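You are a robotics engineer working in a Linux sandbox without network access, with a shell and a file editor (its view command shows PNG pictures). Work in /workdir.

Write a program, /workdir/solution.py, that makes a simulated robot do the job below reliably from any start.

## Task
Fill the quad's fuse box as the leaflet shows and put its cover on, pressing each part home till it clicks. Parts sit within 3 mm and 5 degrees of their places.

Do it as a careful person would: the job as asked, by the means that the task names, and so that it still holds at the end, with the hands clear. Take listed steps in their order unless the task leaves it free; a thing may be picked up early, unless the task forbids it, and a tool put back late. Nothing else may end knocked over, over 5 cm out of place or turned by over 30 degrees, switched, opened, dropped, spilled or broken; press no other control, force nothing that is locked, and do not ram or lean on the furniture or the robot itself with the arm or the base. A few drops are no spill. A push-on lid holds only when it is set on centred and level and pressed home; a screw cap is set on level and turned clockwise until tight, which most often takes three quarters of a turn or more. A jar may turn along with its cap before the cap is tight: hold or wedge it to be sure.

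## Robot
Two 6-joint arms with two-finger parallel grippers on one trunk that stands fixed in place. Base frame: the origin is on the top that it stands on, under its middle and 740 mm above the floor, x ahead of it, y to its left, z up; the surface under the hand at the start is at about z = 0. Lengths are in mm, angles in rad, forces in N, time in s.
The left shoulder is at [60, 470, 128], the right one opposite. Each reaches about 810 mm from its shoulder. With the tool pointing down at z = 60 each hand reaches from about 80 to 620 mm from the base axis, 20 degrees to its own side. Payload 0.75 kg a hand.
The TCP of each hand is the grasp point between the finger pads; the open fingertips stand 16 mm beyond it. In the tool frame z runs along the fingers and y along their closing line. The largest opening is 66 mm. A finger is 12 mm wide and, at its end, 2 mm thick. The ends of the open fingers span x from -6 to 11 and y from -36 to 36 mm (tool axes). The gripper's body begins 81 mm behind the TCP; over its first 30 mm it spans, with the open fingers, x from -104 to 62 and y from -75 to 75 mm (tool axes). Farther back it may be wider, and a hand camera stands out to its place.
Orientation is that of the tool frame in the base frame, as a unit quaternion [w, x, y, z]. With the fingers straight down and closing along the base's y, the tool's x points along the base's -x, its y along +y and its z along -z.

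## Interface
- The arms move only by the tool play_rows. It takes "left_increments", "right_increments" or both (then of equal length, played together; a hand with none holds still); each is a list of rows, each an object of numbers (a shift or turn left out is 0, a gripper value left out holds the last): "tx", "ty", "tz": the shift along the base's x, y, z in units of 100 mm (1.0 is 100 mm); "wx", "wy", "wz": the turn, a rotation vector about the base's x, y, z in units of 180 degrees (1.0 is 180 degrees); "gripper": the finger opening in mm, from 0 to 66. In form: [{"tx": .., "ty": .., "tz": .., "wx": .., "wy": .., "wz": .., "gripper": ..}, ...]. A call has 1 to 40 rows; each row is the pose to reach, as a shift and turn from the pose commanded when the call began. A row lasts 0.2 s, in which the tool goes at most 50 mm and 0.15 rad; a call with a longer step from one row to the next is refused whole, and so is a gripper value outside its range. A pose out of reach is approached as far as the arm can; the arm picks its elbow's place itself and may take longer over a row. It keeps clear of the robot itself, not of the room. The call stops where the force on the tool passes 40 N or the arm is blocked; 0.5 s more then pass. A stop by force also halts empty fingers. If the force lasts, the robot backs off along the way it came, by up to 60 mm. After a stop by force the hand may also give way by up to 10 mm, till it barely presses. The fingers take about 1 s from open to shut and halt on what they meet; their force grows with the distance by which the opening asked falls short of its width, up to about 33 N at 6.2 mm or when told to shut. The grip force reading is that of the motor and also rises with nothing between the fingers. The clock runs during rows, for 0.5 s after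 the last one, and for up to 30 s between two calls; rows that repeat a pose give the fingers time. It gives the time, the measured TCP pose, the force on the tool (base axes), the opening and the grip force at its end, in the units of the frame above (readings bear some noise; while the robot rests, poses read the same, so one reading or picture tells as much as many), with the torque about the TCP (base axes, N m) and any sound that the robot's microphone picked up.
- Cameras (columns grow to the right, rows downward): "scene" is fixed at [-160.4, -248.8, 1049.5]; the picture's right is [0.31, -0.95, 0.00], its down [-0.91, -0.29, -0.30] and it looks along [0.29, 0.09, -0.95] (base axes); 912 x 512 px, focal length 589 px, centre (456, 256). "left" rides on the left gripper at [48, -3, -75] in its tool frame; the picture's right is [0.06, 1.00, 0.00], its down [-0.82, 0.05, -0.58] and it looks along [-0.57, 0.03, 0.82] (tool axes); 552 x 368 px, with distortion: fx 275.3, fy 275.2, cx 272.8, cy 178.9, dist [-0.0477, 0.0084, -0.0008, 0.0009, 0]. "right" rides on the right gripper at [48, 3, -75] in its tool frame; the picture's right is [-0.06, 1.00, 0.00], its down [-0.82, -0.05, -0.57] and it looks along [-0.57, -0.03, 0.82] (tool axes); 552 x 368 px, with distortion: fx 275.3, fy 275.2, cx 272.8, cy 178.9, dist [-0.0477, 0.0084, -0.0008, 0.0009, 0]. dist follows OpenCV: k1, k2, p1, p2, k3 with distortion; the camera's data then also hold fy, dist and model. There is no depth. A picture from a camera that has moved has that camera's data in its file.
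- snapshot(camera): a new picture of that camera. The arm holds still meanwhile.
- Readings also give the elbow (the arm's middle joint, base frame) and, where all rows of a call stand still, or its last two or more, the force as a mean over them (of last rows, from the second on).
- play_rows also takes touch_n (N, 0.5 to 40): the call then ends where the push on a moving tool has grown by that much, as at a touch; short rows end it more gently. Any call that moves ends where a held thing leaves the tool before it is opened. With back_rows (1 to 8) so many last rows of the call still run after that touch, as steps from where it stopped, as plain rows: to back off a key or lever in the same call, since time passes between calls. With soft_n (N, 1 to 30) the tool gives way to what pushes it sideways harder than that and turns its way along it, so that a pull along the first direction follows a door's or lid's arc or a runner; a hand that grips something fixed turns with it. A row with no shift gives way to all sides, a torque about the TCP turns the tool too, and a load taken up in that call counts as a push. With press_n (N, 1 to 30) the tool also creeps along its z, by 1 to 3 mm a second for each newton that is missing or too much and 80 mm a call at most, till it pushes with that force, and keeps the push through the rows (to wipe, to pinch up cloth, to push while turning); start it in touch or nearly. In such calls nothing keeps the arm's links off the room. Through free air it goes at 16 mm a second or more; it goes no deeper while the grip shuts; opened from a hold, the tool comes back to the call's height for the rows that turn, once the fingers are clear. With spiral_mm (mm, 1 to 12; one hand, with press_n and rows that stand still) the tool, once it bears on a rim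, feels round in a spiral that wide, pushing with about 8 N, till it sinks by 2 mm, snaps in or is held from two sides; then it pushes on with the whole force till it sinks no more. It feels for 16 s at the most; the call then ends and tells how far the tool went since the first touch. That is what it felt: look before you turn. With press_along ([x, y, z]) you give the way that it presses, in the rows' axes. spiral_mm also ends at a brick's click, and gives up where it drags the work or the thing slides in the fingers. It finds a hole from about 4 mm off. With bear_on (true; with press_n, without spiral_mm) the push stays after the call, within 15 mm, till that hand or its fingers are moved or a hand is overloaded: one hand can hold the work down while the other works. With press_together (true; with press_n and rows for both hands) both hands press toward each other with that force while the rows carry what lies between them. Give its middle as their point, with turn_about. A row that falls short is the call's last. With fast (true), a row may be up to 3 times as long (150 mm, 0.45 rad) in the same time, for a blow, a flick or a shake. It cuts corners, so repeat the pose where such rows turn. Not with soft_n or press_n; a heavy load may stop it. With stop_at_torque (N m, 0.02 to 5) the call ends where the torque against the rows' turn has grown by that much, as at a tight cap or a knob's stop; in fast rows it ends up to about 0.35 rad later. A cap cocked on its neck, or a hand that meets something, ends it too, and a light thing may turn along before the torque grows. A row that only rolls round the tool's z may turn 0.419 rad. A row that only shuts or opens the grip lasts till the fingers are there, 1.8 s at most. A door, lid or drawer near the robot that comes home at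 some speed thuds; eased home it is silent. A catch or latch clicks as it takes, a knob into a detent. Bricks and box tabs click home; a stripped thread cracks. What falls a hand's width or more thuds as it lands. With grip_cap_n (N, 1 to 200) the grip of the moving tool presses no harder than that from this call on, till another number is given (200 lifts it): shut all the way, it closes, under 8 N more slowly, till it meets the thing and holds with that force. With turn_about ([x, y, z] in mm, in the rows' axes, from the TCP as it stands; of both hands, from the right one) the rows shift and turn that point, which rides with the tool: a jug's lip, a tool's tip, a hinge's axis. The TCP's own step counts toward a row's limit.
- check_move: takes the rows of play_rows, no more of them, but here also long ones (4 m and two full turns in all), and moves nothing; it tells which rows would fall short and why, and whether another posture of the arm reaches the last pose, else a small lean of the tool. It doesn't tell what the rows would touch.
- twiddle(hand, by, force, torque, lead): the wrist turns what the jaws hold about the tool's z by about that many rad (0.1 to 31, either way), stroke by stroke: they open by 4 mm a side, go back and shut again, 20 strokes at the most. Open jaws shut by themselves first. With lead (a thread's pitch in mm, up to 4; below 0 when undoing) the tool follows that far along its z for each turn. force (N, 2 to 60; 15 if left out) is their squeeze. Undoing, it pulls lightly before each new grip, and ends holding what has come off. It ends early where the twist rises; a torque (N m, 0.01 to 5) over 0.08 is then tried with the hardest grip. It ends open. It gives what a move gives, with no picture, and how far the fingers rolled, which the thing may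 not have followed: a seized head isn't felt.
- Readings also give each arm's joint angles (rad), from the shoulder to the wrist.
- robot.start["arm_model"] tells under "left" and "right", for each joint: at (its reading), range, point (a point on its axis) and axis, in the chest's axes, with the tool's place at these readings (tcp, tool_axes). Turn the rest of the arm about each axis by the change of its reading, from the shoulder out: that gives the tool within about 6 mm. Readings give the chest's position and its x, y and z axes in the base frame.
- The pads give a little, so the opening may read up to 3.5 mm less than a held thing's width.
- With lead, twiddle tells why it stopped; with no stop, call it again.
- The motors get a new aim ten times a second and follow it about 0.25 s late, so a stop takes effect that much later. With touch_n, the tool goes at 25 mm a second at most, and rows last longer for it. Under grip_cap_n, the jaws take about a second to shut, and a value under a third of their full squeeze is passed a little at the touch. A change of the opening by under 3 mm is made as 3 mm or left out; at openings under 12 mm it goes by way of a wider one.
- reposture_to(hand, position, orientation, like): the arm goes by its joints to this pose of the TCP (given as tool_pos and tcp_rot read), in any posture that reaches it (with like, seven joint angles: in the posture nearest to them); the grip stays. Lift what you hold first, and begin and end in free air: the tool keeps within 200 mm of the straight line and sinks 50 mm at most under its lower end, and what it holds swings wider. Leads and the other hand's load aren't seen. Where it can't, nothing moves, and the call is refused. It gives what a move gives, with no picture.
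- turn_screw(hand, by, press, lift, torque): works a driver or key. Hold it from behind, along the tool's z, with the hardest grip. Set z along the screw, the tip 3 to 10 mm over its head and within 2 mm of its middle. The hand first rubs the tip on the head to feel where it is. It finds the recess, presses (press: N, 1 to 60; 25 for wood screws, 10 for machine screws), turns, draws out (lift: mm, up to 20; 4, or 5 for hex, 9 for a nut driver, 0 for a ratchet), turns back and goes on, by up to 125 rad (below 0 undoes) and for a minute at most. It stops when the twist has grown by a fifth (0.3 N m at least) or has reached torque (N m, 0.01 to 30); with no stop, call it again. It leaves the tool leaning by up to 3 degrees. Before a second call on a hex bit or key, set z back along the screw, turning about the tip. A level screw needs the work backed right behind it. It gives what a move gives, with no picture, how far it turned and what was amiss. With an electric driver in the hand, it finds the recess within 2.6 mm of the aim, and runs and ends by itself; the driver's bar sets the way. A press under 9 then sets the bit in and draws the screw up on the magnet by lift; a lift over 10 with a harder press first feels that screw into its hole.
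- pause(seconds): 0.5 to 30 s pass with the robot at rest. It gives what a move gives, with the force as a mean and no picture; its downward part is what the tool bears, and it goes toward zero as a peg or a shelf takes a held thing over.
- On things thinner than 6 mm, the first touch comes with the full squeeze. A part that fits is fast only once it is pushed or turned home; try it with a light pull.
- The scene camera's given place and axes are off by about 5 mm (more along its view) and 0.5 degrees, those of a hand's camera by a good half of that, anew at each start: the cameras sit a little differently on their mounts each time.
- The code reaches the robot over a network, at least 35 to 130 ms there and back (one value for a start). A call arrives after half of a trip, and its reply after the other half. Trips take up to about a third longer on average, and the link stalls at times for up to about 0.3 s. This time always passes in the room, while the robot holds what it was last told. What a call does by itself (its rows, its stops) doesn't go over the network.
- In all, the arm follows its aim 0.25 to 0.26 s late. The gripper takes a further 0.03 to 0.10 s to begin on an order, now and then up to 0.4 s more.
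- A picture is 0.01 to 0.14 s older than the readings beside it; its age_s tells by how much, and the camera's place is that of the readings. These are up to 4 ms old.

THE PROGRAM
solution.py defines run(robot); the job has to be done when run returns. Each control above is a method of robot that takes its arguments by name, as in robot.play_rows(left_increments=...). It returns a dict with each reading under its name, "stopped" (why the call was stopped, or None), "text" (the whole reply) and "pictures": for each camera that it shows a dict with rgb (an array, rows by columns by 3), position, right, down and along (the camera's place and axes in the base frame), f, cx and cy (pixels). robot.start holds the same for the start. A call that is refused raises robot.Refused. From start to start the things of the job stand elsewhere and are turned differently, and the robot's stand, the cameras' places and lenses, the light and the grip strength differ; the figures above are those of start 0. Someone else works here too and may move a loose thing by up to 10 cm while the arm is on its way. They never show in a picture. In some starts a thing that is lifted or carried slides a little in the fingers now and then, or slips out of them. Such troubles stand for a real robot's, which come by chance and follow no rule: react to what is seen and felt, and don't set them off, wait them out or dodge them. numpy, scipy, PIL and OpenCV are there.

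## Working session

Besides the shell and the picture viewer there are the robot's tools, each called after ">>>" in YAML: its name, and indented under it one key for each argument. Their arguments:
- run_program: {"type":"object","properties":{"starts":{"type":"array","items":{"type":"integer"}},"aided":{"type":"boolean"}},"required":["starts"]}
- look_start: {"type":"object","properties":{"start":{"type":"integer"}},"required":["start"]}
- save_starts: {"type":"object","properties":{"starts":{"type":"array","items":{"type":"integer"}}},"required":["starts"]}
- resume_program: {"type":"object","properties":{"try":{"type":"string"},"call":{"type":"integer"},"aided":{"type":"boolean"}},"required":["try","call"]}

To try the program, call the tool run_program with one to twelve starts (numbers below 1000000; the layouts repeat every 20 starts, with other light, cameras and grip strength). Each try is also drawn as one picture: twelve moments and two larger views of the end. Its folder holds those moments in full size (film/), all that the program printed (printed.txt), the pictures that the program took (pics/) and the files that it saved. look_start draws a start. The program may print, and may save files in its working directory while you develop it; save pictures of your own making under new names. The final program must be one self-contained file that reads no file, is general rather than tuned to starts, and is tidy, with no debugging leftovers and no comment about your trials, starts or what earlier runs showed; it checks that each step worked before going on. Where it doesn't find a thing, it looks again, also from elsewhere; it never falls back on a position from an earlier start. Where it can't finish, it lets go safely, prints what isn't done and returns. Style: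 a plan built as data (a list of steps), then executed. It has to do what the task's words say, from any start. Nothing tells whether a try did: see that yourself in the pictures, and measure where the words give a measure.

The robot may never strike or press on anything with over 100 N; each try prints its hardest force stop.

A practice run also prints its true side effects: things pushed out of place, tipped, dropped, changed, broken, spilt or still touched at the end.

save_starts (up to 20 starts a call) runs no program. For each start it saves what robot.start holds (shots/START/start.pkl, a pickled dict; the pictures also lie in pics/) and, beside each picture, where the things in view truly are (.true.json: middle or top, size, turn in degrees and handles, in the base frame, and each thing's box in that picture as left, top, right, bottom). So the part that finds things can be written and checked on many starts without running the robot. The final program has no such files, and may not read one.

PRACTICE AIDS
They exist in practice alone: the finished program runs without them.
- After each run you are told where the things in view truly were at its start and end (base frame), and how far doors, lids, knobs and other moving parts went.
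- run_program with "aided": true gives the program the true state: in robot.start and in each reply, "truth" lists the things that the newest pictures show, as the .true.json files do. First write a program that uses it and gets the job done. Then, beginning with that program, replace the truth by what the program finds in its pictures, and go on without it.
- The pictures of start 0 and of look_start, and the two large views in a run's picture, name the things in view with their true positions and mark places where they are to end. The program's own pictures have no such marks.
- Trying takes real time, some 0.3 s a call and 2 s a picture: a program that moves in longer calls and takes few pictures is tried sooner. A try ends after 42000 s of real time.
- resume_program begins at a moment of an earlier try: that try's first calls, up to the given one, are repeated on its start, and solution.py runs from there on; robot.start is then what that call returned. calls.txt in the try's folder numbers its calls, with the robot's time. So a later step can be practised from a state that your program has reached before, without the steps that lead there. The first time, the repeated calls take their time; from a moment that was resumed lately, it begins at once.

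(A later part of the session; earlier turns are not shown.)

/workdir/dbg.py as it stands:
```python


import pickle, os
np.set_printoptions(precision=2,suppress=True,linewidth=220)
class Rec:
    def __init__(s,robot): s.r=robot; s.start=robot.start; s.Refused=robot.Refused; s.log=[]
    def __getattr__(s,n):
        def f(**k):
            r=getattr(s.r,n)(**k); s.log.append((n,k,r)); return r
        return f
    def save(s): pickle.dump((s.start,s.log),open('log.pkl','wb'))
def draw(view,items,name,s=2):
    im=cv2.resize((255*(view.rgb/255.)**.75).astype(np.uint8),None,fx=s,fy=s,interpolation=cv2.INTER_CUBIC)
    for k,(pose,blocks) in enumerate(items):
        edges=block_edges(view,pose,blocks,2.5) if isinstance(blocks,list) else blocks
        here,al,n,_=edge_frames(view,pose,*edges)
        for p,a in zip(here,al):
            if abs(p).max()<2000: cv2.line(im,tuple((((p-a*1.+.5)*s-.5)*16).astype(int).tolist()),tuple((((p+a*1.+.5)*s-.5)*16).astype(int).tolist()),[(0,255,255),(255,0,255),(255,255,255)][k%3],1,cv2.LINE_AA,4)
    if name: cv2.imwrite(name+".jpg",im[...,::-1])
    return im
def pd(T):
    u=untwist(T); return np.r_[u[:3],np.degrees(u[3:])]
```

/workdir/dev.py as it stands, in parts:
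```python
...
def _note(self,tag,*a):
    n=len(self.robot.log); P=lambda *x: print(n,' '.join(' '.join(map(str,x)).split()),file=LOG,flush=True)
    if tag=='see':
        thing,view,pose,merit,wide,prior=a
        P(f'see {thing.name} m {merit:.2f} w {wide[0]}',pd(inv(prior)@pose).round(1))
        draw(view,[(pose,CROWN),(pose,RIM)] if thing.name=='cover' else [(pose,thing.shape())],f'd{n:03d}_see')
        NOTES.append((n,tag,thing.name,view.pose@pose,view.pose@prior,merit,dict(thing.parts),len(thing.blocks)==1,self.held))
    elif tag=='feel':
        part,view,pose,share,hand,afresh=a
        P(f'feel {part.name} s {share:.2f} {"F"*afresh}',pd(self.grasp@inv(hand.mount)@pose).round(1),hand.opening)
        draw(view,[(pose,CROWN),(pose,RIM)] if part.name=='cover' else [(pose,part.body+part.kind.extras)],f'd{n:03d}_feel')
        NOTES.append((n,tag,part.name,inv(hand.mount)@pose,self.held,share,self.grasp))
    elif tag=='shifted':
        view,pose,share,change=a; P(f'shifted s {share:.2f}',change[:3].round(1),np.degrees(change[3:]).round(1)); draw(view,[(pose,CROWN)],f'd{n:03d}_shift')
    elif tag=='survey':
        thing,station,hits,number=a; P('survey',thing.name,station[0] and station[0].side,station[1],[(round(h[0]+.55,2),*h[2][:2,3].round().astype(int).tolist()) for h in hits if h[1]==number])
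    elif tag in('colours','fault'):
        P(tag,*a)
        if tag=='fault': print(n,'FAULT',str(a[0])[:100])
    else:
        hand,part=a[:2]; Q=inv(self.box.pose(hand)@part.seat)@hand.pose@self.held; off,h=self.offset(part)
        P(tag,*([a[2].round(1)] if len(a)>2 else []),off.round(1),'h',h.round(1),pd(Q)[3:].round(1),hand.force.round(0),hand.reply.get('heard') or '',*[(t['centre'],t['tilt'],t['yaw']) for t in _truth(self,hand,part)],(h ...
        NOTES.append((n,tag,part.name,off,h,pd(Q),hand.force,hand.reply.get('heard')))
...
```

```bash
cd /workdir; sed -i "s/merit,dict(thing.parts),/merit,list(thing.parts),/" dev.py; N=runs/015_start3/notes.txt; grep -n "survey\|colours" $N | cut -c1-140; awk '$1>=280 && $1<=452' $N | grep -v survey | cut -c1-130 | awk '{if($2=="sink"){c++; if(c>14 && $1<400) next} else c=0; print}' | sed -n '1,100p' | tail -75
```

```text
1:3 survey fuse box None None [(0.75, 124, -110), (0.58, 392, -538)]
2:5 survey fuse box left (220, 250, 15) [(0.87, 149, -84), (0.59, 151, -83)]
3:5 survey fuse rack None None []
4:5 survey fuse rack left (220, 250, 15) [(0.61, 136, 134), (0.86, 134, 170)]
5:5 survey relay rack None None []
6:5 survey relay rack left (220, 250, 15) []
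7:8 survey relay rack right (220, 250, 15) [(0.82, 99, -309)]
8:8 survey cover None None [(0.63, 230, -577), (0.68, 320, -128)]
9:8 survey cover left (220, 250, 15) [(0.63, 243, -287), (0.68, 220, -254)]
10:8 survey cover right (220, 250, 15) [(0.79, 192, -313), (0.66, 192, -351), (0.58, 196, -268)]
11:13 colours {-100: 'orange', -60: 'yellow', -20: 'red', 20: 'white', 60: 'green', 100: 'blue'}
340 sink [0. 0.] [-0.6 1. ] h 12.5 [ 0.4 -0.3 0.3] [0. 0. 2.] ([127.0, -126.0, 56.0], 8, -88.0)
341 sink [0. 0.] [ 0.5 -0.3] h 10.8 [-0. -0.1 -0. ] [-1. -2. -0.] ([128.0, -127.0, 55.0], 7, -89.0)
342 sink [0. 0.] [ 0.7 -0.8] h 8.8 [-0.3 -0.1 0. ] [0. 0. 2.] ([128.0, -127.0, 52.0], 7, -89.0)
343 sink [0. 0.] [-1.2 -0. ] h 8.4 [-0.1 0.3 -0.1] [ 1. -0. 3.] ([127.0, -127.0, 52.0], 7, -89.0)
344 sink [0. 0.] [0.2 0.4] h 8.6 [0.1 0.2 0.1] [-1. -1. 7.] ([128.0, -126.0, 52.0], 7, -89.0)
345 sink [0. 0.] [0.5 1. ] h 8.5 [ 0.4 -0. 0. ] [ 0. -3. 14.] ([128.0, -126.0, 52.0], 7, -89.0)
346 sink [0 0] [0.6 0.6] h 8.5 [ 0.2 -0.4 -0.2] [0. 1. 0.] ([128.0, -126.0, 52.0], 7, -89.0)
347 sink [0 0] [0.2 0.3] h 8.5 [ 0.1 -0.1 0.3] [-1. -3. 6.] ([128.0, -126.0, 52.0], 7, -88.0)
348 sink [0 0] [0.3 0.6] h 8.4 [ 0.3 0.1 -0.3] [ 2. -2. 16.] ([128.0, -126.0, 52.0], 7, -89.0)
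349 sink [0 0] [-0.2 -0.5] h 8.1 [ 0.1 0.2 -0.1] [1. 2. 5.] ([127.0, -127.0, 52.0], 7, -89.0)
350 sink [0 0] [-0.1 0.3] h 8.1 [ 0. -0.6 0.3] [-1. -6. 14.] ([127.0, -126.0, 52.0], 6, -88.0)
351 sink [0 1] [-0.2 0.9] h 7.9 [ 0.1 0.3 -0.2] [-2. -4. 12.] ([128.0, -126.0, 52.0], 6, -89.0)
370 feel winch relay s 0.71 [ 0.1 -3.6 -1.7 -8.4 1. -1. ] 26.8
371 sink [ 0.8 -3.8] [ 0.8 -3.6] h 3.9 [-0.2 0.1 0.7] [-1. 8. 5.] ([128.0, -131.0, 48.0], 4, -89.0)
372 sink [ 0.8 -3.7] [ 0.7 -3.6] h 1.9 [-0. 0. -0.1] [ 0. 3. 11.] ([128.0, -130.0, 46.0], 5, -90.0)
373 sink [ 0.8 -3.7] [ 0.7 -3.6] h 1.7 [-0. 0. -0.1] [-0. 2. 12.] ([128.0, -130.0, 45.0], 5, -90.0)
374 sink [ 0.8 -3.7] [ 0.8 -3.5] h 1.1 [ 0.1 -0.3 0.3] [-0. 1. 14.] ([128.0, -130.0, 45.0], 5, -89.0)
375 sink [ 0.8 -3.6] [ 0.7 -3.4] h 0.9 [ 0.1 -0. 0.1] [-1. 1. 16.] ([128.0, -130.0, 45.0], 5, -90.0)
376 sink [ 0.7 -3.5] [ 0.7 -3.3] h 0.4 [ 0.2 0.1 -0.5] [-3. 1. 17.] ([128.0, -130.0, 44.0], 5, -90.0)
377 sink [ 0.7 -3.4] [ 0.7 -3.2] h -0.1 [ 0.2 0.1 -0.1] [-4. -4. 18.] ([128.0, -130.0, 44.0], 5, -90.0)
378 sink [ 0.7 -3.3] [ 0.7 -3.3] h -1.6 [-0. 0. -0.1] [-2. -5. 18.] ([128.0, -130.0, 42.0], 5, -90.0)
379 sink [ 0.7 -3.3] [ 0.9 -3.3] h -2.6 [-0.2 -0.4 0. ] [-0. 5. 17.] ([128.0, -130.0, 41.0], 5, -89.0)
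380 sink [ 0.8 -3.3] [ 0.7 -3. ] h -2.7 [0.2 0.2 0.1] [-2. -1. 21.] snap ([128.0, -130.0, 41.0], 5, -90.0)
381 relaxed [ 0.6 -3.2] h -2.6 [0.2 0.4 0. ] [ 1. 13. -14.] ([128.0, -130.0, 41.0], 5, -90.0)
388 see relay rack m 1.53 w 4 [ 1.7 0.4 2.1 1. -0.8 0.1]
391 see relay rack m 1.51 w 4 [ 0.1 0.1 0.1 0. -0.2 -0.1]
394 see relay rack m 1.46 w 4 [ 0.5 -0.1 -0.5 0.1 -0.3 -0.1]
402 feel lamps relay s 0.82 F [-0.1 -3.3 -0.5 -4.4 -0.1 -0. ] 26.8
402 lifted [ -17.1 -177.4] h 47.8 [-3.6 -1.8 -1. ] [-0. 1. -3.] ([104.0, -336.0, 88.0], 0, -91.0)
406 feel lamps relay s 0.81 [-0. -2.1 -0.5 -0.5 -0.3 -0.1] 26.8
406 see fuse box m 1.75 w 4 [ 0.2 -0.5 1.3 -0.1 -0.7 -0. ]
406 hover [-0.5 1.6] h 56.4 [ 3.6 0.6 -0.1] [ 0. -1. 0.] ([128.0, -161.0, 97.0], 4, -90.0)
408 feel lamps relay s 0.81 [-0. -2.2 -0.3 -0.6 -0.4 -0.4] 26.8
408 see fuse box m 1.63 w 4 [ 1.3 0.6 -0.3 0.4 -1. 0.8]
408 hover [-2.2 -0.1] h 40.6 [-0. 1. -0.7] [-0. -3. -1.] ([127.0, -161.0, 80.0], 1, -90.0)
412 feel lamps relay s 0.79 [-0. -2.2 -0.4 -0.6 -0.3 -0.3] 26.8
412 see fuse box m 1.62 w 4 [ 0.1 0.4 -0. 0.1 -0. -0.1]
412 hover [0.1 1.6] h 25.3 [ 0.7 -0. 0.2] [-1. -4. 11.] ([129.0, -159.0, 65.0], 1, -89.0)
416 feel lamps relay s 0.49 [-0. -4.5 2.6 -3.2 -0.3 -0.2] 26.8
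416 feel lamps relay s 0.86 F [-0.1 -3.2 2.4 11.9 -0.3 -0.5] 26.8
416 see fuse box m 1.70 w 1 [ 0.1 0.4 0.4 -0.3 1.3 -0.7]
416 hover [-0. -1.6] h 12.7 [11.9 -1. 0.6] [ 1. -1. -1.] ([128.0, -161.0, 53.0], 30, -89.0)
417 sink [0. 0.] [-0.1 -1. ] h 14.6 [ 0.1 -0.4 -0. ] [-2. -7. 15.] ([129.0, -157.0, 53.0], 18, -90.0)
418 sink [0 0] [-0.1 -0.9] h 14.6 [-0.3 0.3 -0.1] [ -2. -10. 15.] ([129.0, -157.0, 53.0], 18, -90.0)
419 sink [0 0] [-0. -0.3] h 14.7 [-0.1 0.3 -0.1] [-1. -7. 8.] ([129.0, -157.0, 53.0], 18, -90.0)
420 sink [0 1] [-0. -0.2] h 14.6 [-0.3 -0.2 -0.1] [ -3. -14. 15.] ([129.0, -157.0, 53.0], 18, -90.0)
421 sink [0 1] [ 0.1 -0.2] h 14.6 [-0.3 0. -0.1] [ -4. -16. 16.] ([129.0, -157.0, 53.0], 18, -90.0)
422 sink [0 1] [ 0.1 -0.1] h 14.6 [-0.3 0.2 -0.1] [ -3. -14. 5.] ([129.0, -156.0, 53.0], 18, -90.0)
423 sink [0 1] [ 0.2 -0.1] h 14.6 [-0.3 -0.2 -0. ] [ -1. -11. 13.] ([129.0, -156.0, 53.0], 18, -90.0)
424 sink [ 0 -1] [0.2 0.1] h 14.5 [-0. -0.1 -0. ] [ -1. -10. 14.] ([129.0, -156.0, 53.0], 18, -90.0)
425 sink [ 0 -1] [0.2 0.2] h 14.5 [0.4 0.3 0. ] [-1. -6. 12.] ([129.0, -156.0, 53.0], 18, -90.0)
426 sink [ 0 -1] [0.2 0.2] h 14.5 [0.5 0.2 0. ] [ 0. -2. 10.] ([129.0, -156.0, 53.0], 18, -90.0)
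427 sink [ 1.3 -0.5] [0.3 0.1] h 14.5 [ 0.2 -0.4 -0. ] [ -2. -10. 14.] ([129.0, -156.0, 53.0], 18, -90.0)
428 sink [ 1.3 -0.5] [0.4 0.2] h 14.5 [0.1 0. 0.1] [-3. -9. 13.] ([129.0, -156.0, 53.0], 18, -90.0)
429 sink [ 1.3 -0.5] [0.3 0.1] h 14.6 [-0.2 0.4 0.1] [-4. -8. 12.] ([130.0, -156.0, 53.0], 18, -90.0)
430 sink [1.3 0.6] [2.1 0.1] h 14.3 [-0.1 -0. 0.1] [-3. -6. 2.] ([131.0, -156.0, 53.0], 18, -90.0)
431 sink [1.3 0.6] [2. 0.1] h 14.3 [-0.2 -0.1 0.1] [ -2. -13. 13.] ([131.0, -156.0, 53.0], 18, -90.0)
432 sink [1.3 0.6] [2. 0.1] h 14.3 [-0.1 -0.1 -0. ] [-0. -9. 5.] ([131.0, -156.0, 53.0], 18, -90.0)
433 sink [1.3 0.6] [2.1 0.2] h 14.3 [-0. -0.1 -0. ] [-1. -9. 20.] ([131.0, -156.0, 53.0], 18, -90.0)
434 sink [1.3 0.6] [2.1 0.2] h 14.3 [-0. -0.1 -0. ] [ 0. -10. 19.] ([131.0, -156.0, 53.0], 18, -90.0)
435 sink [-1.3 0.6] [1.9 0.1] h 14.3 [-0. -0.2 -0.1] [ 3. -9. 1.] ([131.0, -156.0, 53.0], 18, -90.0)
436 sink [-1.3 0.6] [1.8 0. ] h 14.3 [ 0. -0.5 -0.2] [ 7. -4. 11.] ([131.0, -156.0, 53.0], 18, -90.0)
437 sink [-1.3 0.6] [-1. 0.1] h 14.5 [-0.1 0.1 -0.2] [ 5. -11. 2.] ([128.0, -156.0, 53.0], 18, -90.0)
438 sink [-1.3 0.6] [-1.2 0.1] h 14.4 [-0.1 -0.2 -0.2] [ 6. -10. 22.] ([128.0, -156.0, 53.0], 18, -90.0)
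439 sink [-1.3 0.6] [-1.3 0.1] h 14.3 [-0.2 -0.3 -0.1] [ 4. -17. 20.] ([128.0, -156.0, 53.0], 17, -90.0)
440 sink [-1.3 -0.5] [-1.3 0.2] h 14.4 [ 0.1 0. -0. ] [ 6. -6. 14.] ([128.0, -156.0, 53.0], 18, -90.0)
441 sink [-1.3 -0.5] [-1.5 0.3] h 14.3 [0.3 0.2 0. ] [ 5. -3. 13.] ([128.0, -156.0, 53.0], 18, -90.0)
442 sink [-1.3 -0.5] [-1.4 0.1] h 14.5 [0.1 0.2 0. ] [ 4. -11. 16.] ([128.0, -156.0, 53.0], 18, -90.0)
443 sink [ 0. -1.9] [-1.3 0.2] h 14.5 [0.1 0.2 0. ] [ 5. -0. 10.] ([128.0, -156.0, 53.0], 18, -90.0)
444 sink [ 0. -1.9] [-1.3 0.1] h 14.4 [0.4 0.1 0.1] [4. 4. 9.] ([128.0, -156.0, 53.0], 18, -90.0)
445 sink [ 0. -1.9] [-1.4 -0. ] h 14.4 [0.4 0.1 0.1] [2. 5. 8.] ([128.0, -156.0, 53.0], 18, -90.0)
446 sink [0. 1.9] [-1.6 -0.1] h 14.5 [-0.5 0.3 0.1] [-1. -6. 14.] ([127.0, -156.0, 53.0], 17, -90.0)
447 sink [0. 1.9] [-1.5 0.1] h 14.5 [-0.4 0.3 0. ] [-1. -8. 10.] ([127.0, -156.0, 53.0], 17, -90.0)
448 sink [0. 1.9] [-1.5 0.1] h 14.5 [-0.4 0.3 0. ] [ -3. -12. 10.] ([127.0, -156.0, 53.0], 17, -90.0)
449 fault it doesn't find its way in
```

```bash
cd /workdir; R=runs/015_start3; grep "feel.*relay" $R/notes.txt | cut -c1-90| head -8; python - <<'E'
import glob,cv2,numpy as np
R='/workdir/runs/015_start3/'
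fs=[f for f in sorted(glob.glob(R+'d*_feel.jpg')) if 305<int(f[-12:-9])<410]
print(fs)
ims=[cv2.resize(cv2.imread(f)[100:440,400:720],None,fx=1.5,fy=1.5,interpolation=cv2.INTER_CUBIC) for f in [fs[0],fs[1],fs[4],fs[-3],fs[-2],fs[-1]]]
cv2.imwrite('/workdir/v/m1.png',np.vstack([np.hstack(ims[:3]),np.hstack(ims[3:])]))
E
```

```text
326 feel winch relay s 0.82 F [-0.1 -0.2 -0.9 1.7 0. 0.1] 26.8
330 feel winch relay s 0.76 [-0.3 -1.3 -0.3 -1.3 0.1 0. ] 26.8
332 feel winch relay s 0.78 [-0.1 -1.2 -0.4 -1.1 0. 0. ] 26.8
334 feel winch relay s 0.64 [-0.1 -1.2 -0.3 -0.8 0.2 0.2] 26.8
334 feel winch relay s 0.77 F [ 0.2 -0.1 -0.7 2.3 -0.6 0.3] 26.8
337 feel winch relay s 0.74 [ 0.2 -0.5 -1. -0.5 -0.6 -0. ] 26.8
337 feel winch relay s 0.76 F [-0.1 -2.8 -2.4 -6.8 1.1 -1.4] 26.8
370 feel winch relay s 0.71 [ 0.1 -3.6 -1.7 -8.4 1. -1. ] 26.8
['/workdir/runs/015_start3/d326_feel.jpg', '/workdir/runs/015_start3/d330_feel.jpg', '/workdir/runs/015_start3/d332_feel.jpg', '/workdir/runs/015_start3/d334_feel.jpg', '/workdir/runs/015_start3/d337_feel.jpg', '/workdir/runs/015_start3/d370_feel.jpg', '/workdir/runs/015_start3/d402_feel.jpg', '/workdir/runs/015_start3/d406_feel.jpg', '/workdir/runs/015_start3/d408_feel.jpg']
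```

View /workdir/v/m1.png

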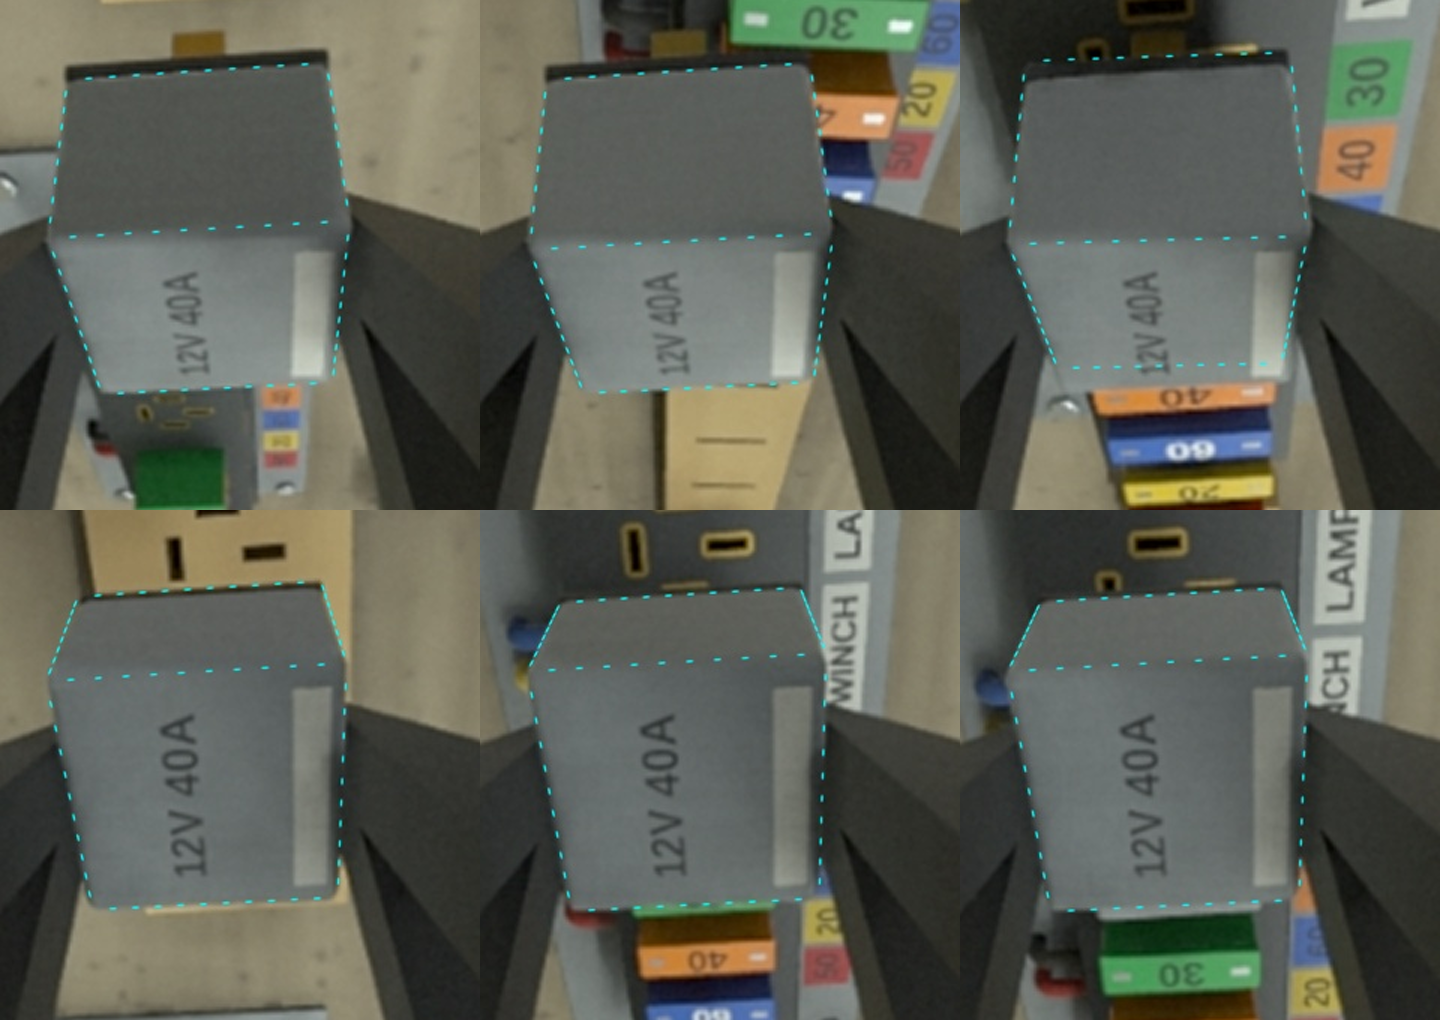

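```bash
cd /workdir; ls; wc -l src/*.py; cat build.sh; cat src/a_core.py src/b_edges.py
```

```text
__pycache__
armfit.py
armfit2.py
ba0.py
ba1.py
ba2.py
ba3.py
base.py
build.sh
col.py
data.py
dbg.py
dev.py
e_work_old.py
geo.py
kin.py
mont.py
p1.py
p10.py
p2.py
p3.py
p4.py
p5.py
p6.py
p7.py
p8.py
p9.py
pics
replay.py
runs
shots
solution.py
src
start0
t1.py
t2.py
t3.py
t4.py
t5.py
t6.py
t7.py
t8.py
t9.py
t_box.py
v
  143 src/a_core.py
  254 src/b_edges.py
  200 src/c_shapes.py
  166 src/d_arm.py
  107 src/e_things.py
  383 src/f_job.py
 1253 total
cd /workdir; if [ "$1" = final ]; then cat src/[a-z]_*.py | grep -v 'self\.note(' > solution.py; else cat src/[a-z]_*.py dbg.py dev.py $1 > solution.py; fi; python -m py_compile solution.py
import copy
import itertools
from collections import namedtuple

import cv2
import numpy as np
from scipy import optimize, special
from scipy.spatial.transform import Rotation


# ---------------------------------------------------------------- frames

def frame(rot=None, pos=(0, 0, 0)):
    out = np.eye(4)
    if rot is not None:
        out[:3, :3] = rot
    out[:3, 3] = pos
    return out


def shift(x=0.0, y=0.0, z=0.0):
    return frame(None, (x, y, z))


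def turn(axis, degrees):
    return frame(Rotation.from_euler(axis, degrees, degrees=True).as_matrix())


def inv(pose):
    return frame(pose[:3, :3].T, -pose[:3, :3].T @ pose[:3, 3])


def place(pose, points):
    return np.asarray(points, float) @ pose[:3, :3].T + pose[:3, 3]


def twist(vector):
    """The frame for a shift (first three, mm) and a rotation vector (last three)."""
    return frame(Rotation.from_rotvec(vector[3:]).as_matrix(), vector[:3])


def untwist(pose):
    return np.r_[pose[:3, 3], Rotation.from_matrix(pose[:3, :3]).as_rotvec()]


def grid_of(*axes):
    """All offsets on a grid; each axis is given as its reach and its step."""
    values = [np.arange(-int(reach / step), int(reach / step) + 1) * float(step) for reach, step in axes]
    return np.stack(np.meshgrid(*values, indexing="ij"), -1).reshape(-1, len(axes))


def reading_pose(reply, side):
    w, x, y, z = reply[side + "_tcp_rot"]
    return frame(Rotation.from_quat([x, y, z, w]).as_matrix(), reply[side + "_tool_pos"])


# ---------------------------------------------------------------- pictures

class View:
    """One picture with its lens, the place of its camera as read, and a mask of what to ignore."""

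    def __init__(self, picture):
        self.rgb = np.asarray(picture["rgb"], np.float32)
        self.height, self.width = self.rgb.shape[:2]
        self.focal = np.array([picture["f"], picture.get("fy", picture["f"])], float)
        self.centre = np.array([picture["cx"], picture["cy"]], float)
        self.dist = np.array(picture.get("dist", np.zeros(5)), float)
        u, _, vt = np.linalg.svd(np.array([picture["right"], picture["down"], picture["along"]], float).T)
        self.pose = frame(u @ vt, picture["position"])
        self.mask = np.zeros((self.height, self.width), np.float32)

    def without(self, mask):
        other = copy.copy(self)
        other.mask = np.maximum(self.mask, mask)
        return other

    def pixels(self, points):
        """Where points of the camera's frame lie in the picture."""
        depth = np.maximum(points[..., 2], 1e-3)
        x, y = np.clip(points[..., 0] / depth, -1.6, 1.6), np.clip(points[..., 1] / depth, -1.6, 1.6)
        k1, k2, p1, p2, k3 = self.dist[:5]
        r2 = x * x + y * y
        gain = 1 + r2 * (k1 + r2 * (k2 + r2 * k3))
        bent = np.stack([x * gain + 2 * p1 * x * y + p2 * (r2 + 2 * x * x),
                         y * gain + 2 * p2 * x * y + p1 * (r2 + 2 * y * y)], -1)
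        return bent * self.focal + self.centre

    def project(self, pose, points):
        return self.pixels(place(pose, points))

    def rays(self, pixels):
        """Directions in the camera's frame, with a depth of one."""
        pixels = np.asarray(pixels, float)
        rays = np.concatenate([(pixels - self.centre) / self.focal, np.ones(pixels.shape[:-1] + (1,))], -1)
        for _ in range(8):
            rays[..., :2] += (pixels - self.pixels(rays)) / self.focal
        return rays

    def inside(self, pixels, margin=0):
        return ((pixels >= margin) & (pixels <= np.array([self.width, self.height]) - 1 - margin)).all(-1)


def sample(image, pixels, border=cv2.BORDER_REPLICATE):
    """The image's values at fractional pixels, for any shape of pixel array."""
    flat = np.asarray(pixels, np.float32).reshape(-1, 2)
    count = len(flat)
    grid = np.zeros((-(-max(count, 1) // 1024) * 1024, 2), np.float32)
    grid[:count] = flat
    values = cv2.remap(image, grid.reshape(-1, 1024, 2), None, cv2.INTER_LINEAR, borderMode=border)
    return values.reshape((-1,) + image.shape[2:])[:count].reshape(np.shape(pixels)[:-1] + image.shape[2:])


def vertex(before, peak, after):
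    """The offset of a parabola's top from the middle one of three values."""
    bend = np.minimum(before - 2 * peak + after, -1e-9)
    return np.clip(0.5 * (before - after) / bend, -0.5, 0.5)


def fit_pose(view, pose, marks, prior, spread, scale):
    """Moves a thing's pose (in the camera's frame) till its points lie on their marks.

    marks holds the points, the pixels where they were seen, the direction along which each was
    measured and its weight. Returns the pose and the misfits in pixels.
    """
    points, seen, normals, weights = marks
    stiffness = np.diag(1 / np.asarray(spread, float))

    def misfit(candidate):
        return ((view.project(candidate, points) - seen) * normals).sum(-1)

    steps = np.diag([1e-2] * 3 + [1e-4] * 3)
    for _ in range(6):
        error = misfit(pose)
        slope = np.stack([(misfit(pose @ twist(step)) - error) / step.sum() for step in steps], 1)
        trust = np.sqrt(weights) / (1 + (error / scale) ** 2) / max(0.5 * scale, 0.35)
        system = np.vstack([slope * trust[:, None], stiffness])
        wanted = -np.r_[error * trust, stiffness @ untwist(inv(prior) @ pose)]
        pose = pose @ twist(np.linalg.lstsq(system, wanted, rcond=None)[0])
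    return pose, misfit(pose)


def join(*marks):
    return tuple(np.concatenate(column) for column in zip(*marks))


# ---------------------------------------------------------------- edges of known shapes

Block = namedtuple("Block", "low high colour skip")
PAINT = "top side foot"
REDNESS = np.array([0.775, -1.225, 0.45], np.float32)


def block(x, y, z, colour, skip=""):
    """A cuboid from half widths or ranges; skip names the levels whose edges don't show."""
    low, high = np.array([(-v, v) if np.isscalar(v) else v for v in (x, y, z)], float).T
    return Block(low, high, colour, skip)


def moved(blocks, x=0.0, y=0.0, z=0.0):
    return [b._replace(low=b.low + (x, y, z), high=b.high + (x, y, z)) for b in blocks]


def cast(eye, rays, blocks, inset=0.0):
    """How far along each ray the first block lies, which it is, and along which axis its face looks."""
    rays = np.where(np.abs(rays) < 1e-9, 1e-9, rays)
    a = (np.array([b.low for b in blocks]) + inset - eye)[:, None] / rays
    b = (np.array([b.high for b in blocks]) - inset - eye)[:, None] / rays
    near, leave = np.minimum(a, b), np.maximum(a, b).min(2)
    enter = np.where((near.max(2) < leave) & (leave > 0), near.max(2), np.inf)
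    which, index = enter.argmin(0), np.arange(len(rays))
    return enter[which, index], which, near[which, index].argmax(1)


def hidden(eye, points, blocks):
    """Which points lie behind one of the solid blocks, seen from the eye."""
    return cast(eye, points - eye, [b for b in blocks if (b.high - b.low).min() > 0.3], 0.08)[0] < 1


def line_points(start, end, step, trim=1.0):
    length = np.linalg.norm(end - start)
    count = max(1, int(round((length - 2 * trim) / step)))
    along = length / 2 + ((np.arange(count) + 0.5) / count - 0.5) * max(length - 2 * trim, 0)
    tangent = (end - start) / length
    return start + along[:, None] * tangent, np.tile(tangent, (count, 1))


def ring(x, y, z):
    """Points and directions round a level rectangle."""
    corners = np.array([(x, y, z), (-x, y, z), (-x, -y, z), (x, -y, z)], float)
    return join(*[line_points(corners[i], corners[i - 1], 3 if i % 2 == 0 else 2, 2.5) for i in range(4)])


def block_edges(view, pose, blocks, step):
    """Points and directions of the edges that the camera can see and tell apart."""
    eye = inv(pose)[:3, 3]
    points, tangents = [np.zeros((0, 3))], [np.zeros((0, 3))]
    for low, high, _, skip in blocks:
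        ends = np.array([low, high])
        for axis, i, j in itertools.product(range(3), (0, 1), (0, 1)):
            a, b = [k for k in range(3) if k != axis]
            level = "side" if axis == 2 else ("foot", "top")[j]
            if level in skip or high[axis] - low[axis] < 1.5:
                continue
            start, end = low.copy(), high.copy()
            start[a] = end[a] = ends[i, a]
            start[b] = end[b] = ends[j, b]
            facing = [(eye[a] - start[a]) * (2 * i - 1) > 0, (eye[b] - start[b]) * (2 * j - 1) > 0]
            if not any(facing):
                continue
            spots, ways = line_points(start, end, step)
            if all(facing):
                here = view.project(pose, spots)
                along = view.project(pose, spots + ways) - here
                along /= np.linalg.norm(along, axis=1, keepdims=True) + 1e-9
                keep = np.ones(len(spots), bool)
                for k, side in ((a, i), (b, j)):
                    across = spots.copy()
                    across[:, k] = ends[1 - side, k]
                    gap = view.project(pose, across) - here
                    keep &= np.abs(gap[:, 0] * along[:, 1] - gap[:, 1] * along[:, 0]) > 3.5
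                spots, ways = spots[keep], ways[keep]
            points.append(spots)
            tangents.append(ways)
    points, tangents = np.concatenate(points), np.concatenate(tangents)
    keep = ~hidden(eye, points, blocks)
    return points[keep], tangents[keep]


def edge_frames(view, pose, points, tangents):
    here = view.project(pose, points)
    along = view.project(pose, points + 0.5 * tangents) - here
    size = np.linalg.norm(along, axis=1, keepdims=True) + 1e-9
    along = along / size
    return here, along, np.c_[-along[:, 1], along[:, 0]], 2 * size[:, 0]


def edge_marks(view, pose, edges, reach, floor=4.0, red=False):
    """Looks across each edge point for the nearest clear step in colour, or for a thin red line."""
    points, tangents = edges
    here, along, normal, size = edge_frames(view, pose, points, tangents)
    keep = view.inside(here, 3) & (place(pose, points)[:, 2] > 15) & (size > 0.35) & (sample(view.mask, here) < 0.5)
    points, here, along, normal = points[keep], here[keep], along[keep], normal[keep]
    offsets = np.arange(-reach - 0.5, reach + 0.6, 0.5)
    span = np.arange(-5.5, 5.6) if red else np.arange(-2.5, 2.6)

    def profile(across):
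        grid = here[:, None, None] + (offsets + across)[:, None, None] * normal[:, None, None]
        return sample(view.rgb, grid + span[:, None] * along[:, None, None]).mean(2)

    if red:
        steep = ((profile(-1) + profile(0) + profile(1)) / 3 - (profile(-4) + profile(4)) / 2) @ REDNESS
    else:
        steep = np.linalg.norm(profile(1) + profile(0.5) - profile(-0.5) - profile(-1), axis=2) / 2
    middle = steep[:, 1:-1]
    peaks = (middle >= steep[:, :-2]) & (middle > steep[:, 2:]) & (middle > floor)
    merit = peaks * np.sqrt(np.abs(middle)) * np.exp(-0.5 * (offsets[1:-1] / (0.6 * reach)) ** 2)
    rows, best = np.arange(len(points)), merit.argmax(1) + 1
    found = offsets[best] + 0.5 * vertex(steep[rows, best - 1], steep[rows, best], steep[rows, best + 1])
    weights = peaks.any(1) * np.clip(steep[rows, best] / (4 * floor), 0, 1)
    return points, here + found[:, None] * normal, normal, weights


def support(marks, misfit, within=1.0):
    """The share of the points looked for that were found where the fitted pose puts them."""
    return float(((marks[3] > 0) & (np.abs(misfit) < within)).sum() / max(len(misfit), 1))


# ---------------------------------------------------------------- colours of known shapes

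def tones(rgb):
    """Brightness and two colour contrasts, on a scale where light and colour cast only add a constant."""
    axes = np.array([(0.2, 0.2, 0.2), (1, -1, 0), (0.5, 0.5, -1)], np.float32)
    return np.log(np.asarray(rgb, np.float32) + 12) @ axes.T


def blurred(values, weight, sigma):
    """Blurs the values where they have weight; the blurred weight is the last channel."""
    both = cv2.GaussianBlur(np.dstack([values * weight[..., None], weight]).astype(np.float32), (0, 0), sigma)
    both[..., :-1] /= both[..., -1:] + 1e-4
    return both


def skin(eye, blocks, blur):
    """Points all over a shape as seen from the eye, and the blurred tones that they should show."""
    low, high = np.min([b.low for b in blocks], 0), np.max([b.high for b in blocks], 0)
    corners = np.array(list(itertools.product(*zip(low, high))))
    corners[:, 2] = np.minimum(corners[:, 2], eye[2] - 30)
    spread = (eye + (corners - eye) * (eye[2] / (eye[2] - corners[:, 2:])))[:, :2]
    step = max(blur / 3, 0.8)
    xs, ys = (np.arange(max(a, c - 40), min(b, d + 40), step)
              for a, b, c, d in zip(spread.min(0), spread.max(0), low, high))
    grid = np.stack(np.meshgrid(xs, ys, [0.0], indexing="ij"), -1)[:, :, 0]
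    rays = grid.reshape(-1, 3) - eye
    depth, which, axis = cast(eye, rays, blocks)
    colours = np.array([b.colour or (np.nan,) * 3 for b in blocks], float)[which]
    known = np.isfinite(depth) & np.isfinite(colours[:, 0])
    shown = np.nan_to_num(tones(np.where(axis[:, None] == 2, colours, 0.68 * np.maximum(colours - (15, 22, 32), 0))))
    wanted = blurred(shown.reshape(grid.shape), known.reshape(grid.shape[:2]) * 1.0, blur / step).reshape(-1, 4)
    keep = known & (wanted[:, 3] > 0.7)
    return eye + depth[keep, None] * rays[keep], wanted[keep, :3]


def likeness(view, image, poses, points, wanted):
    """For each pose, from -1 to 1, how like the wanted tones the picture is. Hidden points count against it."""
    scores = []
    lens = np.array([(view.focal[0], 0, view.centre[0]), (0, view.focal[1], view.centre[1]), (0, 0, 1)])
    points = np.c_[points, np.ones(len(points))].astype(np.float32).T
    for part in np.array_split((lens @ poses[:, :3]).astype(np.float32), 1 + len(poses) // 2000):
        rays = part @ points
        depth = np.maximum(rays[:, 2], 1e-3)
        values = cv2.remap(image, rays[:, 0] / depth, rays[:, 1] / depth, cv2.INTER_LINEAR)
        weight = values[..., 3]
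        total = weight.sum(1) + 1e-3
        seen = values[..., :3] * weight[..., None]
        a, b = np.einsum("nmc->nc", seen), weight @ wanted
        both = np.einsum("nmc,mc->n", seen, wanted) - (a * b).sum(1) / total
        power = (np.einsum("nmc,nmc->n", seen, values[..., :3]) + weight @ (wanted ** 2).sum(1)
                 - (a * a + b * b).sum(1) / total)
        scores.append(2 * both / (power + (len(wanted) - total) * wanted.var(0).sum() * 0.5))
    return np.concatenate(scores)


def plain(view, sigma):
    """The picture's tones without the lens's distortion, blurred."""
    grid = np.stack(np.meshgrid(np.arange(view.width), np.arange(view.height)), -1)
    pixels = view.pixels(np.dstack([(grid - view.centre) / view.focal, np.ones(grid.shape[:2])]))
    free = sample(1 - view.mask, pixels, cv2.BORDER_CONSTANT)
    out = blurred(sample(tones(view.rgb), pixels), free, sigma)
    out[..., 3] = free
    return out


def twists(vectors):
    poses = np.tile(np.eye(4), (len(vectors), 1, 1))
    poses[:, :3, :3], poses[:, :3, 3] = Rotation.from_rotvec(vectors[:, 3:]).as_matrix(), vectors[:, :3]
    return poses


def climb(pose, spread, blurs, scorer_for):
    """Searches about that spread round a pose for the best score, from coarse to fine."""
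    dice, spread = np.random.default_rng(0), np.asarray(spread, float)
    mean, scatter, score = np.zeros(6), np.eye(6), -1.0
    for blur in blurs:
        scorer = scorer_for(pose @ twist(mean * spread), blur)
        if scorer is None:
            return pose, -1.0
        for _ in range(5):
            tries = np.r_[[mean], dice.multivariate_normal(mean, scatter, 450)]
            scores = scorer(pose @ twists(tries * spread))
            elite = tries[np.argsort(0.002 * (tries ** 2).sum(1) - scores)[:40]]
            scatter = 0.25 * scatter + 0.75 * (elite - mean).T @ (elite - mean) / len(elite)
            mean, score = elite.mean(0), scores.max()
        scatter = scatter + 0.007 * np.eye(6)
    return pose @ twist(mean * spread), float(score)


def colour_scorer(view, pose, blocks, blur):
    """A function that scores poses near this one by a shape's colours, if enough of it is in view."""
    points, wanted = skin(inv(pose)[:3, 3], blocks, blur)
    pixels = view.project(pose, points)
    keep = np.flatnonzero(view.inside(pixels) & (sample(view.mask, pixels) < 0.5))
    if len(keep) < 60:
        return None
    keep = np.random.default_rng(0).permutation(keep)[:900]
    image = plain(view, blur * view.focal[0] / max(np.median(place(pose, points[keep])[:, 2]), 40))
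    return lambda poses: likeness(view, image, poses, points[keep], wanted[keep])


def match(view, pose, blocks, spread, blurs=(6, 3, 1.5)):
    """Finds the pose, within about that spread, at which a shape's colours fit the picture best."""
    return climb(pose, spread, blurs, lambda best, blur: colour_scorer(view, best, blocks, blur))


def fitness(view, pose, blocks):
    scorer = colour_scorer(view, pose, blocks, 2)
    return float(scorer(pose[None])[0]) if scorer else -1.0


def sweep(view, blocks, height, turns, count=3):
    """The likeliest few places for a shape that stands anywhere on the bench, in the camera's frame."""
    spots = grid_of((330, 11), (600, 11), (0, 1)) + (330, 0, height)
    seen = place(inv(view.pose), spots)
    spots = spots[view.inside(view.pixels(seen)) & (seen[:, 2] > 50) & (np.abs(seen[:, :2]).max(1) < 1.2 * seen[:, 2])]
    if len(spots) == 0:
        return []
    points, wanted = skin(np.array([0, 0, 5000.0]), blocks, 6)
    keep = np.random.default_rng(0).permutation(len(points))[:160]
    image = plain(view, 5 * view.focal[0] / np.median(place(inv(view.pose), spots)[:, 2]))
    vectors = np.array([(*spot, 0, 0, yaw) for spot in spots for yaw in np.radians(turns)])
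    poses = inv(view.pose) @ twists(vectors)
    scores, found = likeness(view, image, poses, points[keep], wanted[keep]), []
    for _ in range(count):
        best = scores.argmax()
        found.append(poses[best])
        same = np.linalg.norm(vectors[:, :2] - vectors[best, :2], axis=1) < 40
        scores[same & (np.cos(vectors[:, 5] - vectors[best, 5]) > 0)] = -1
    return found
```

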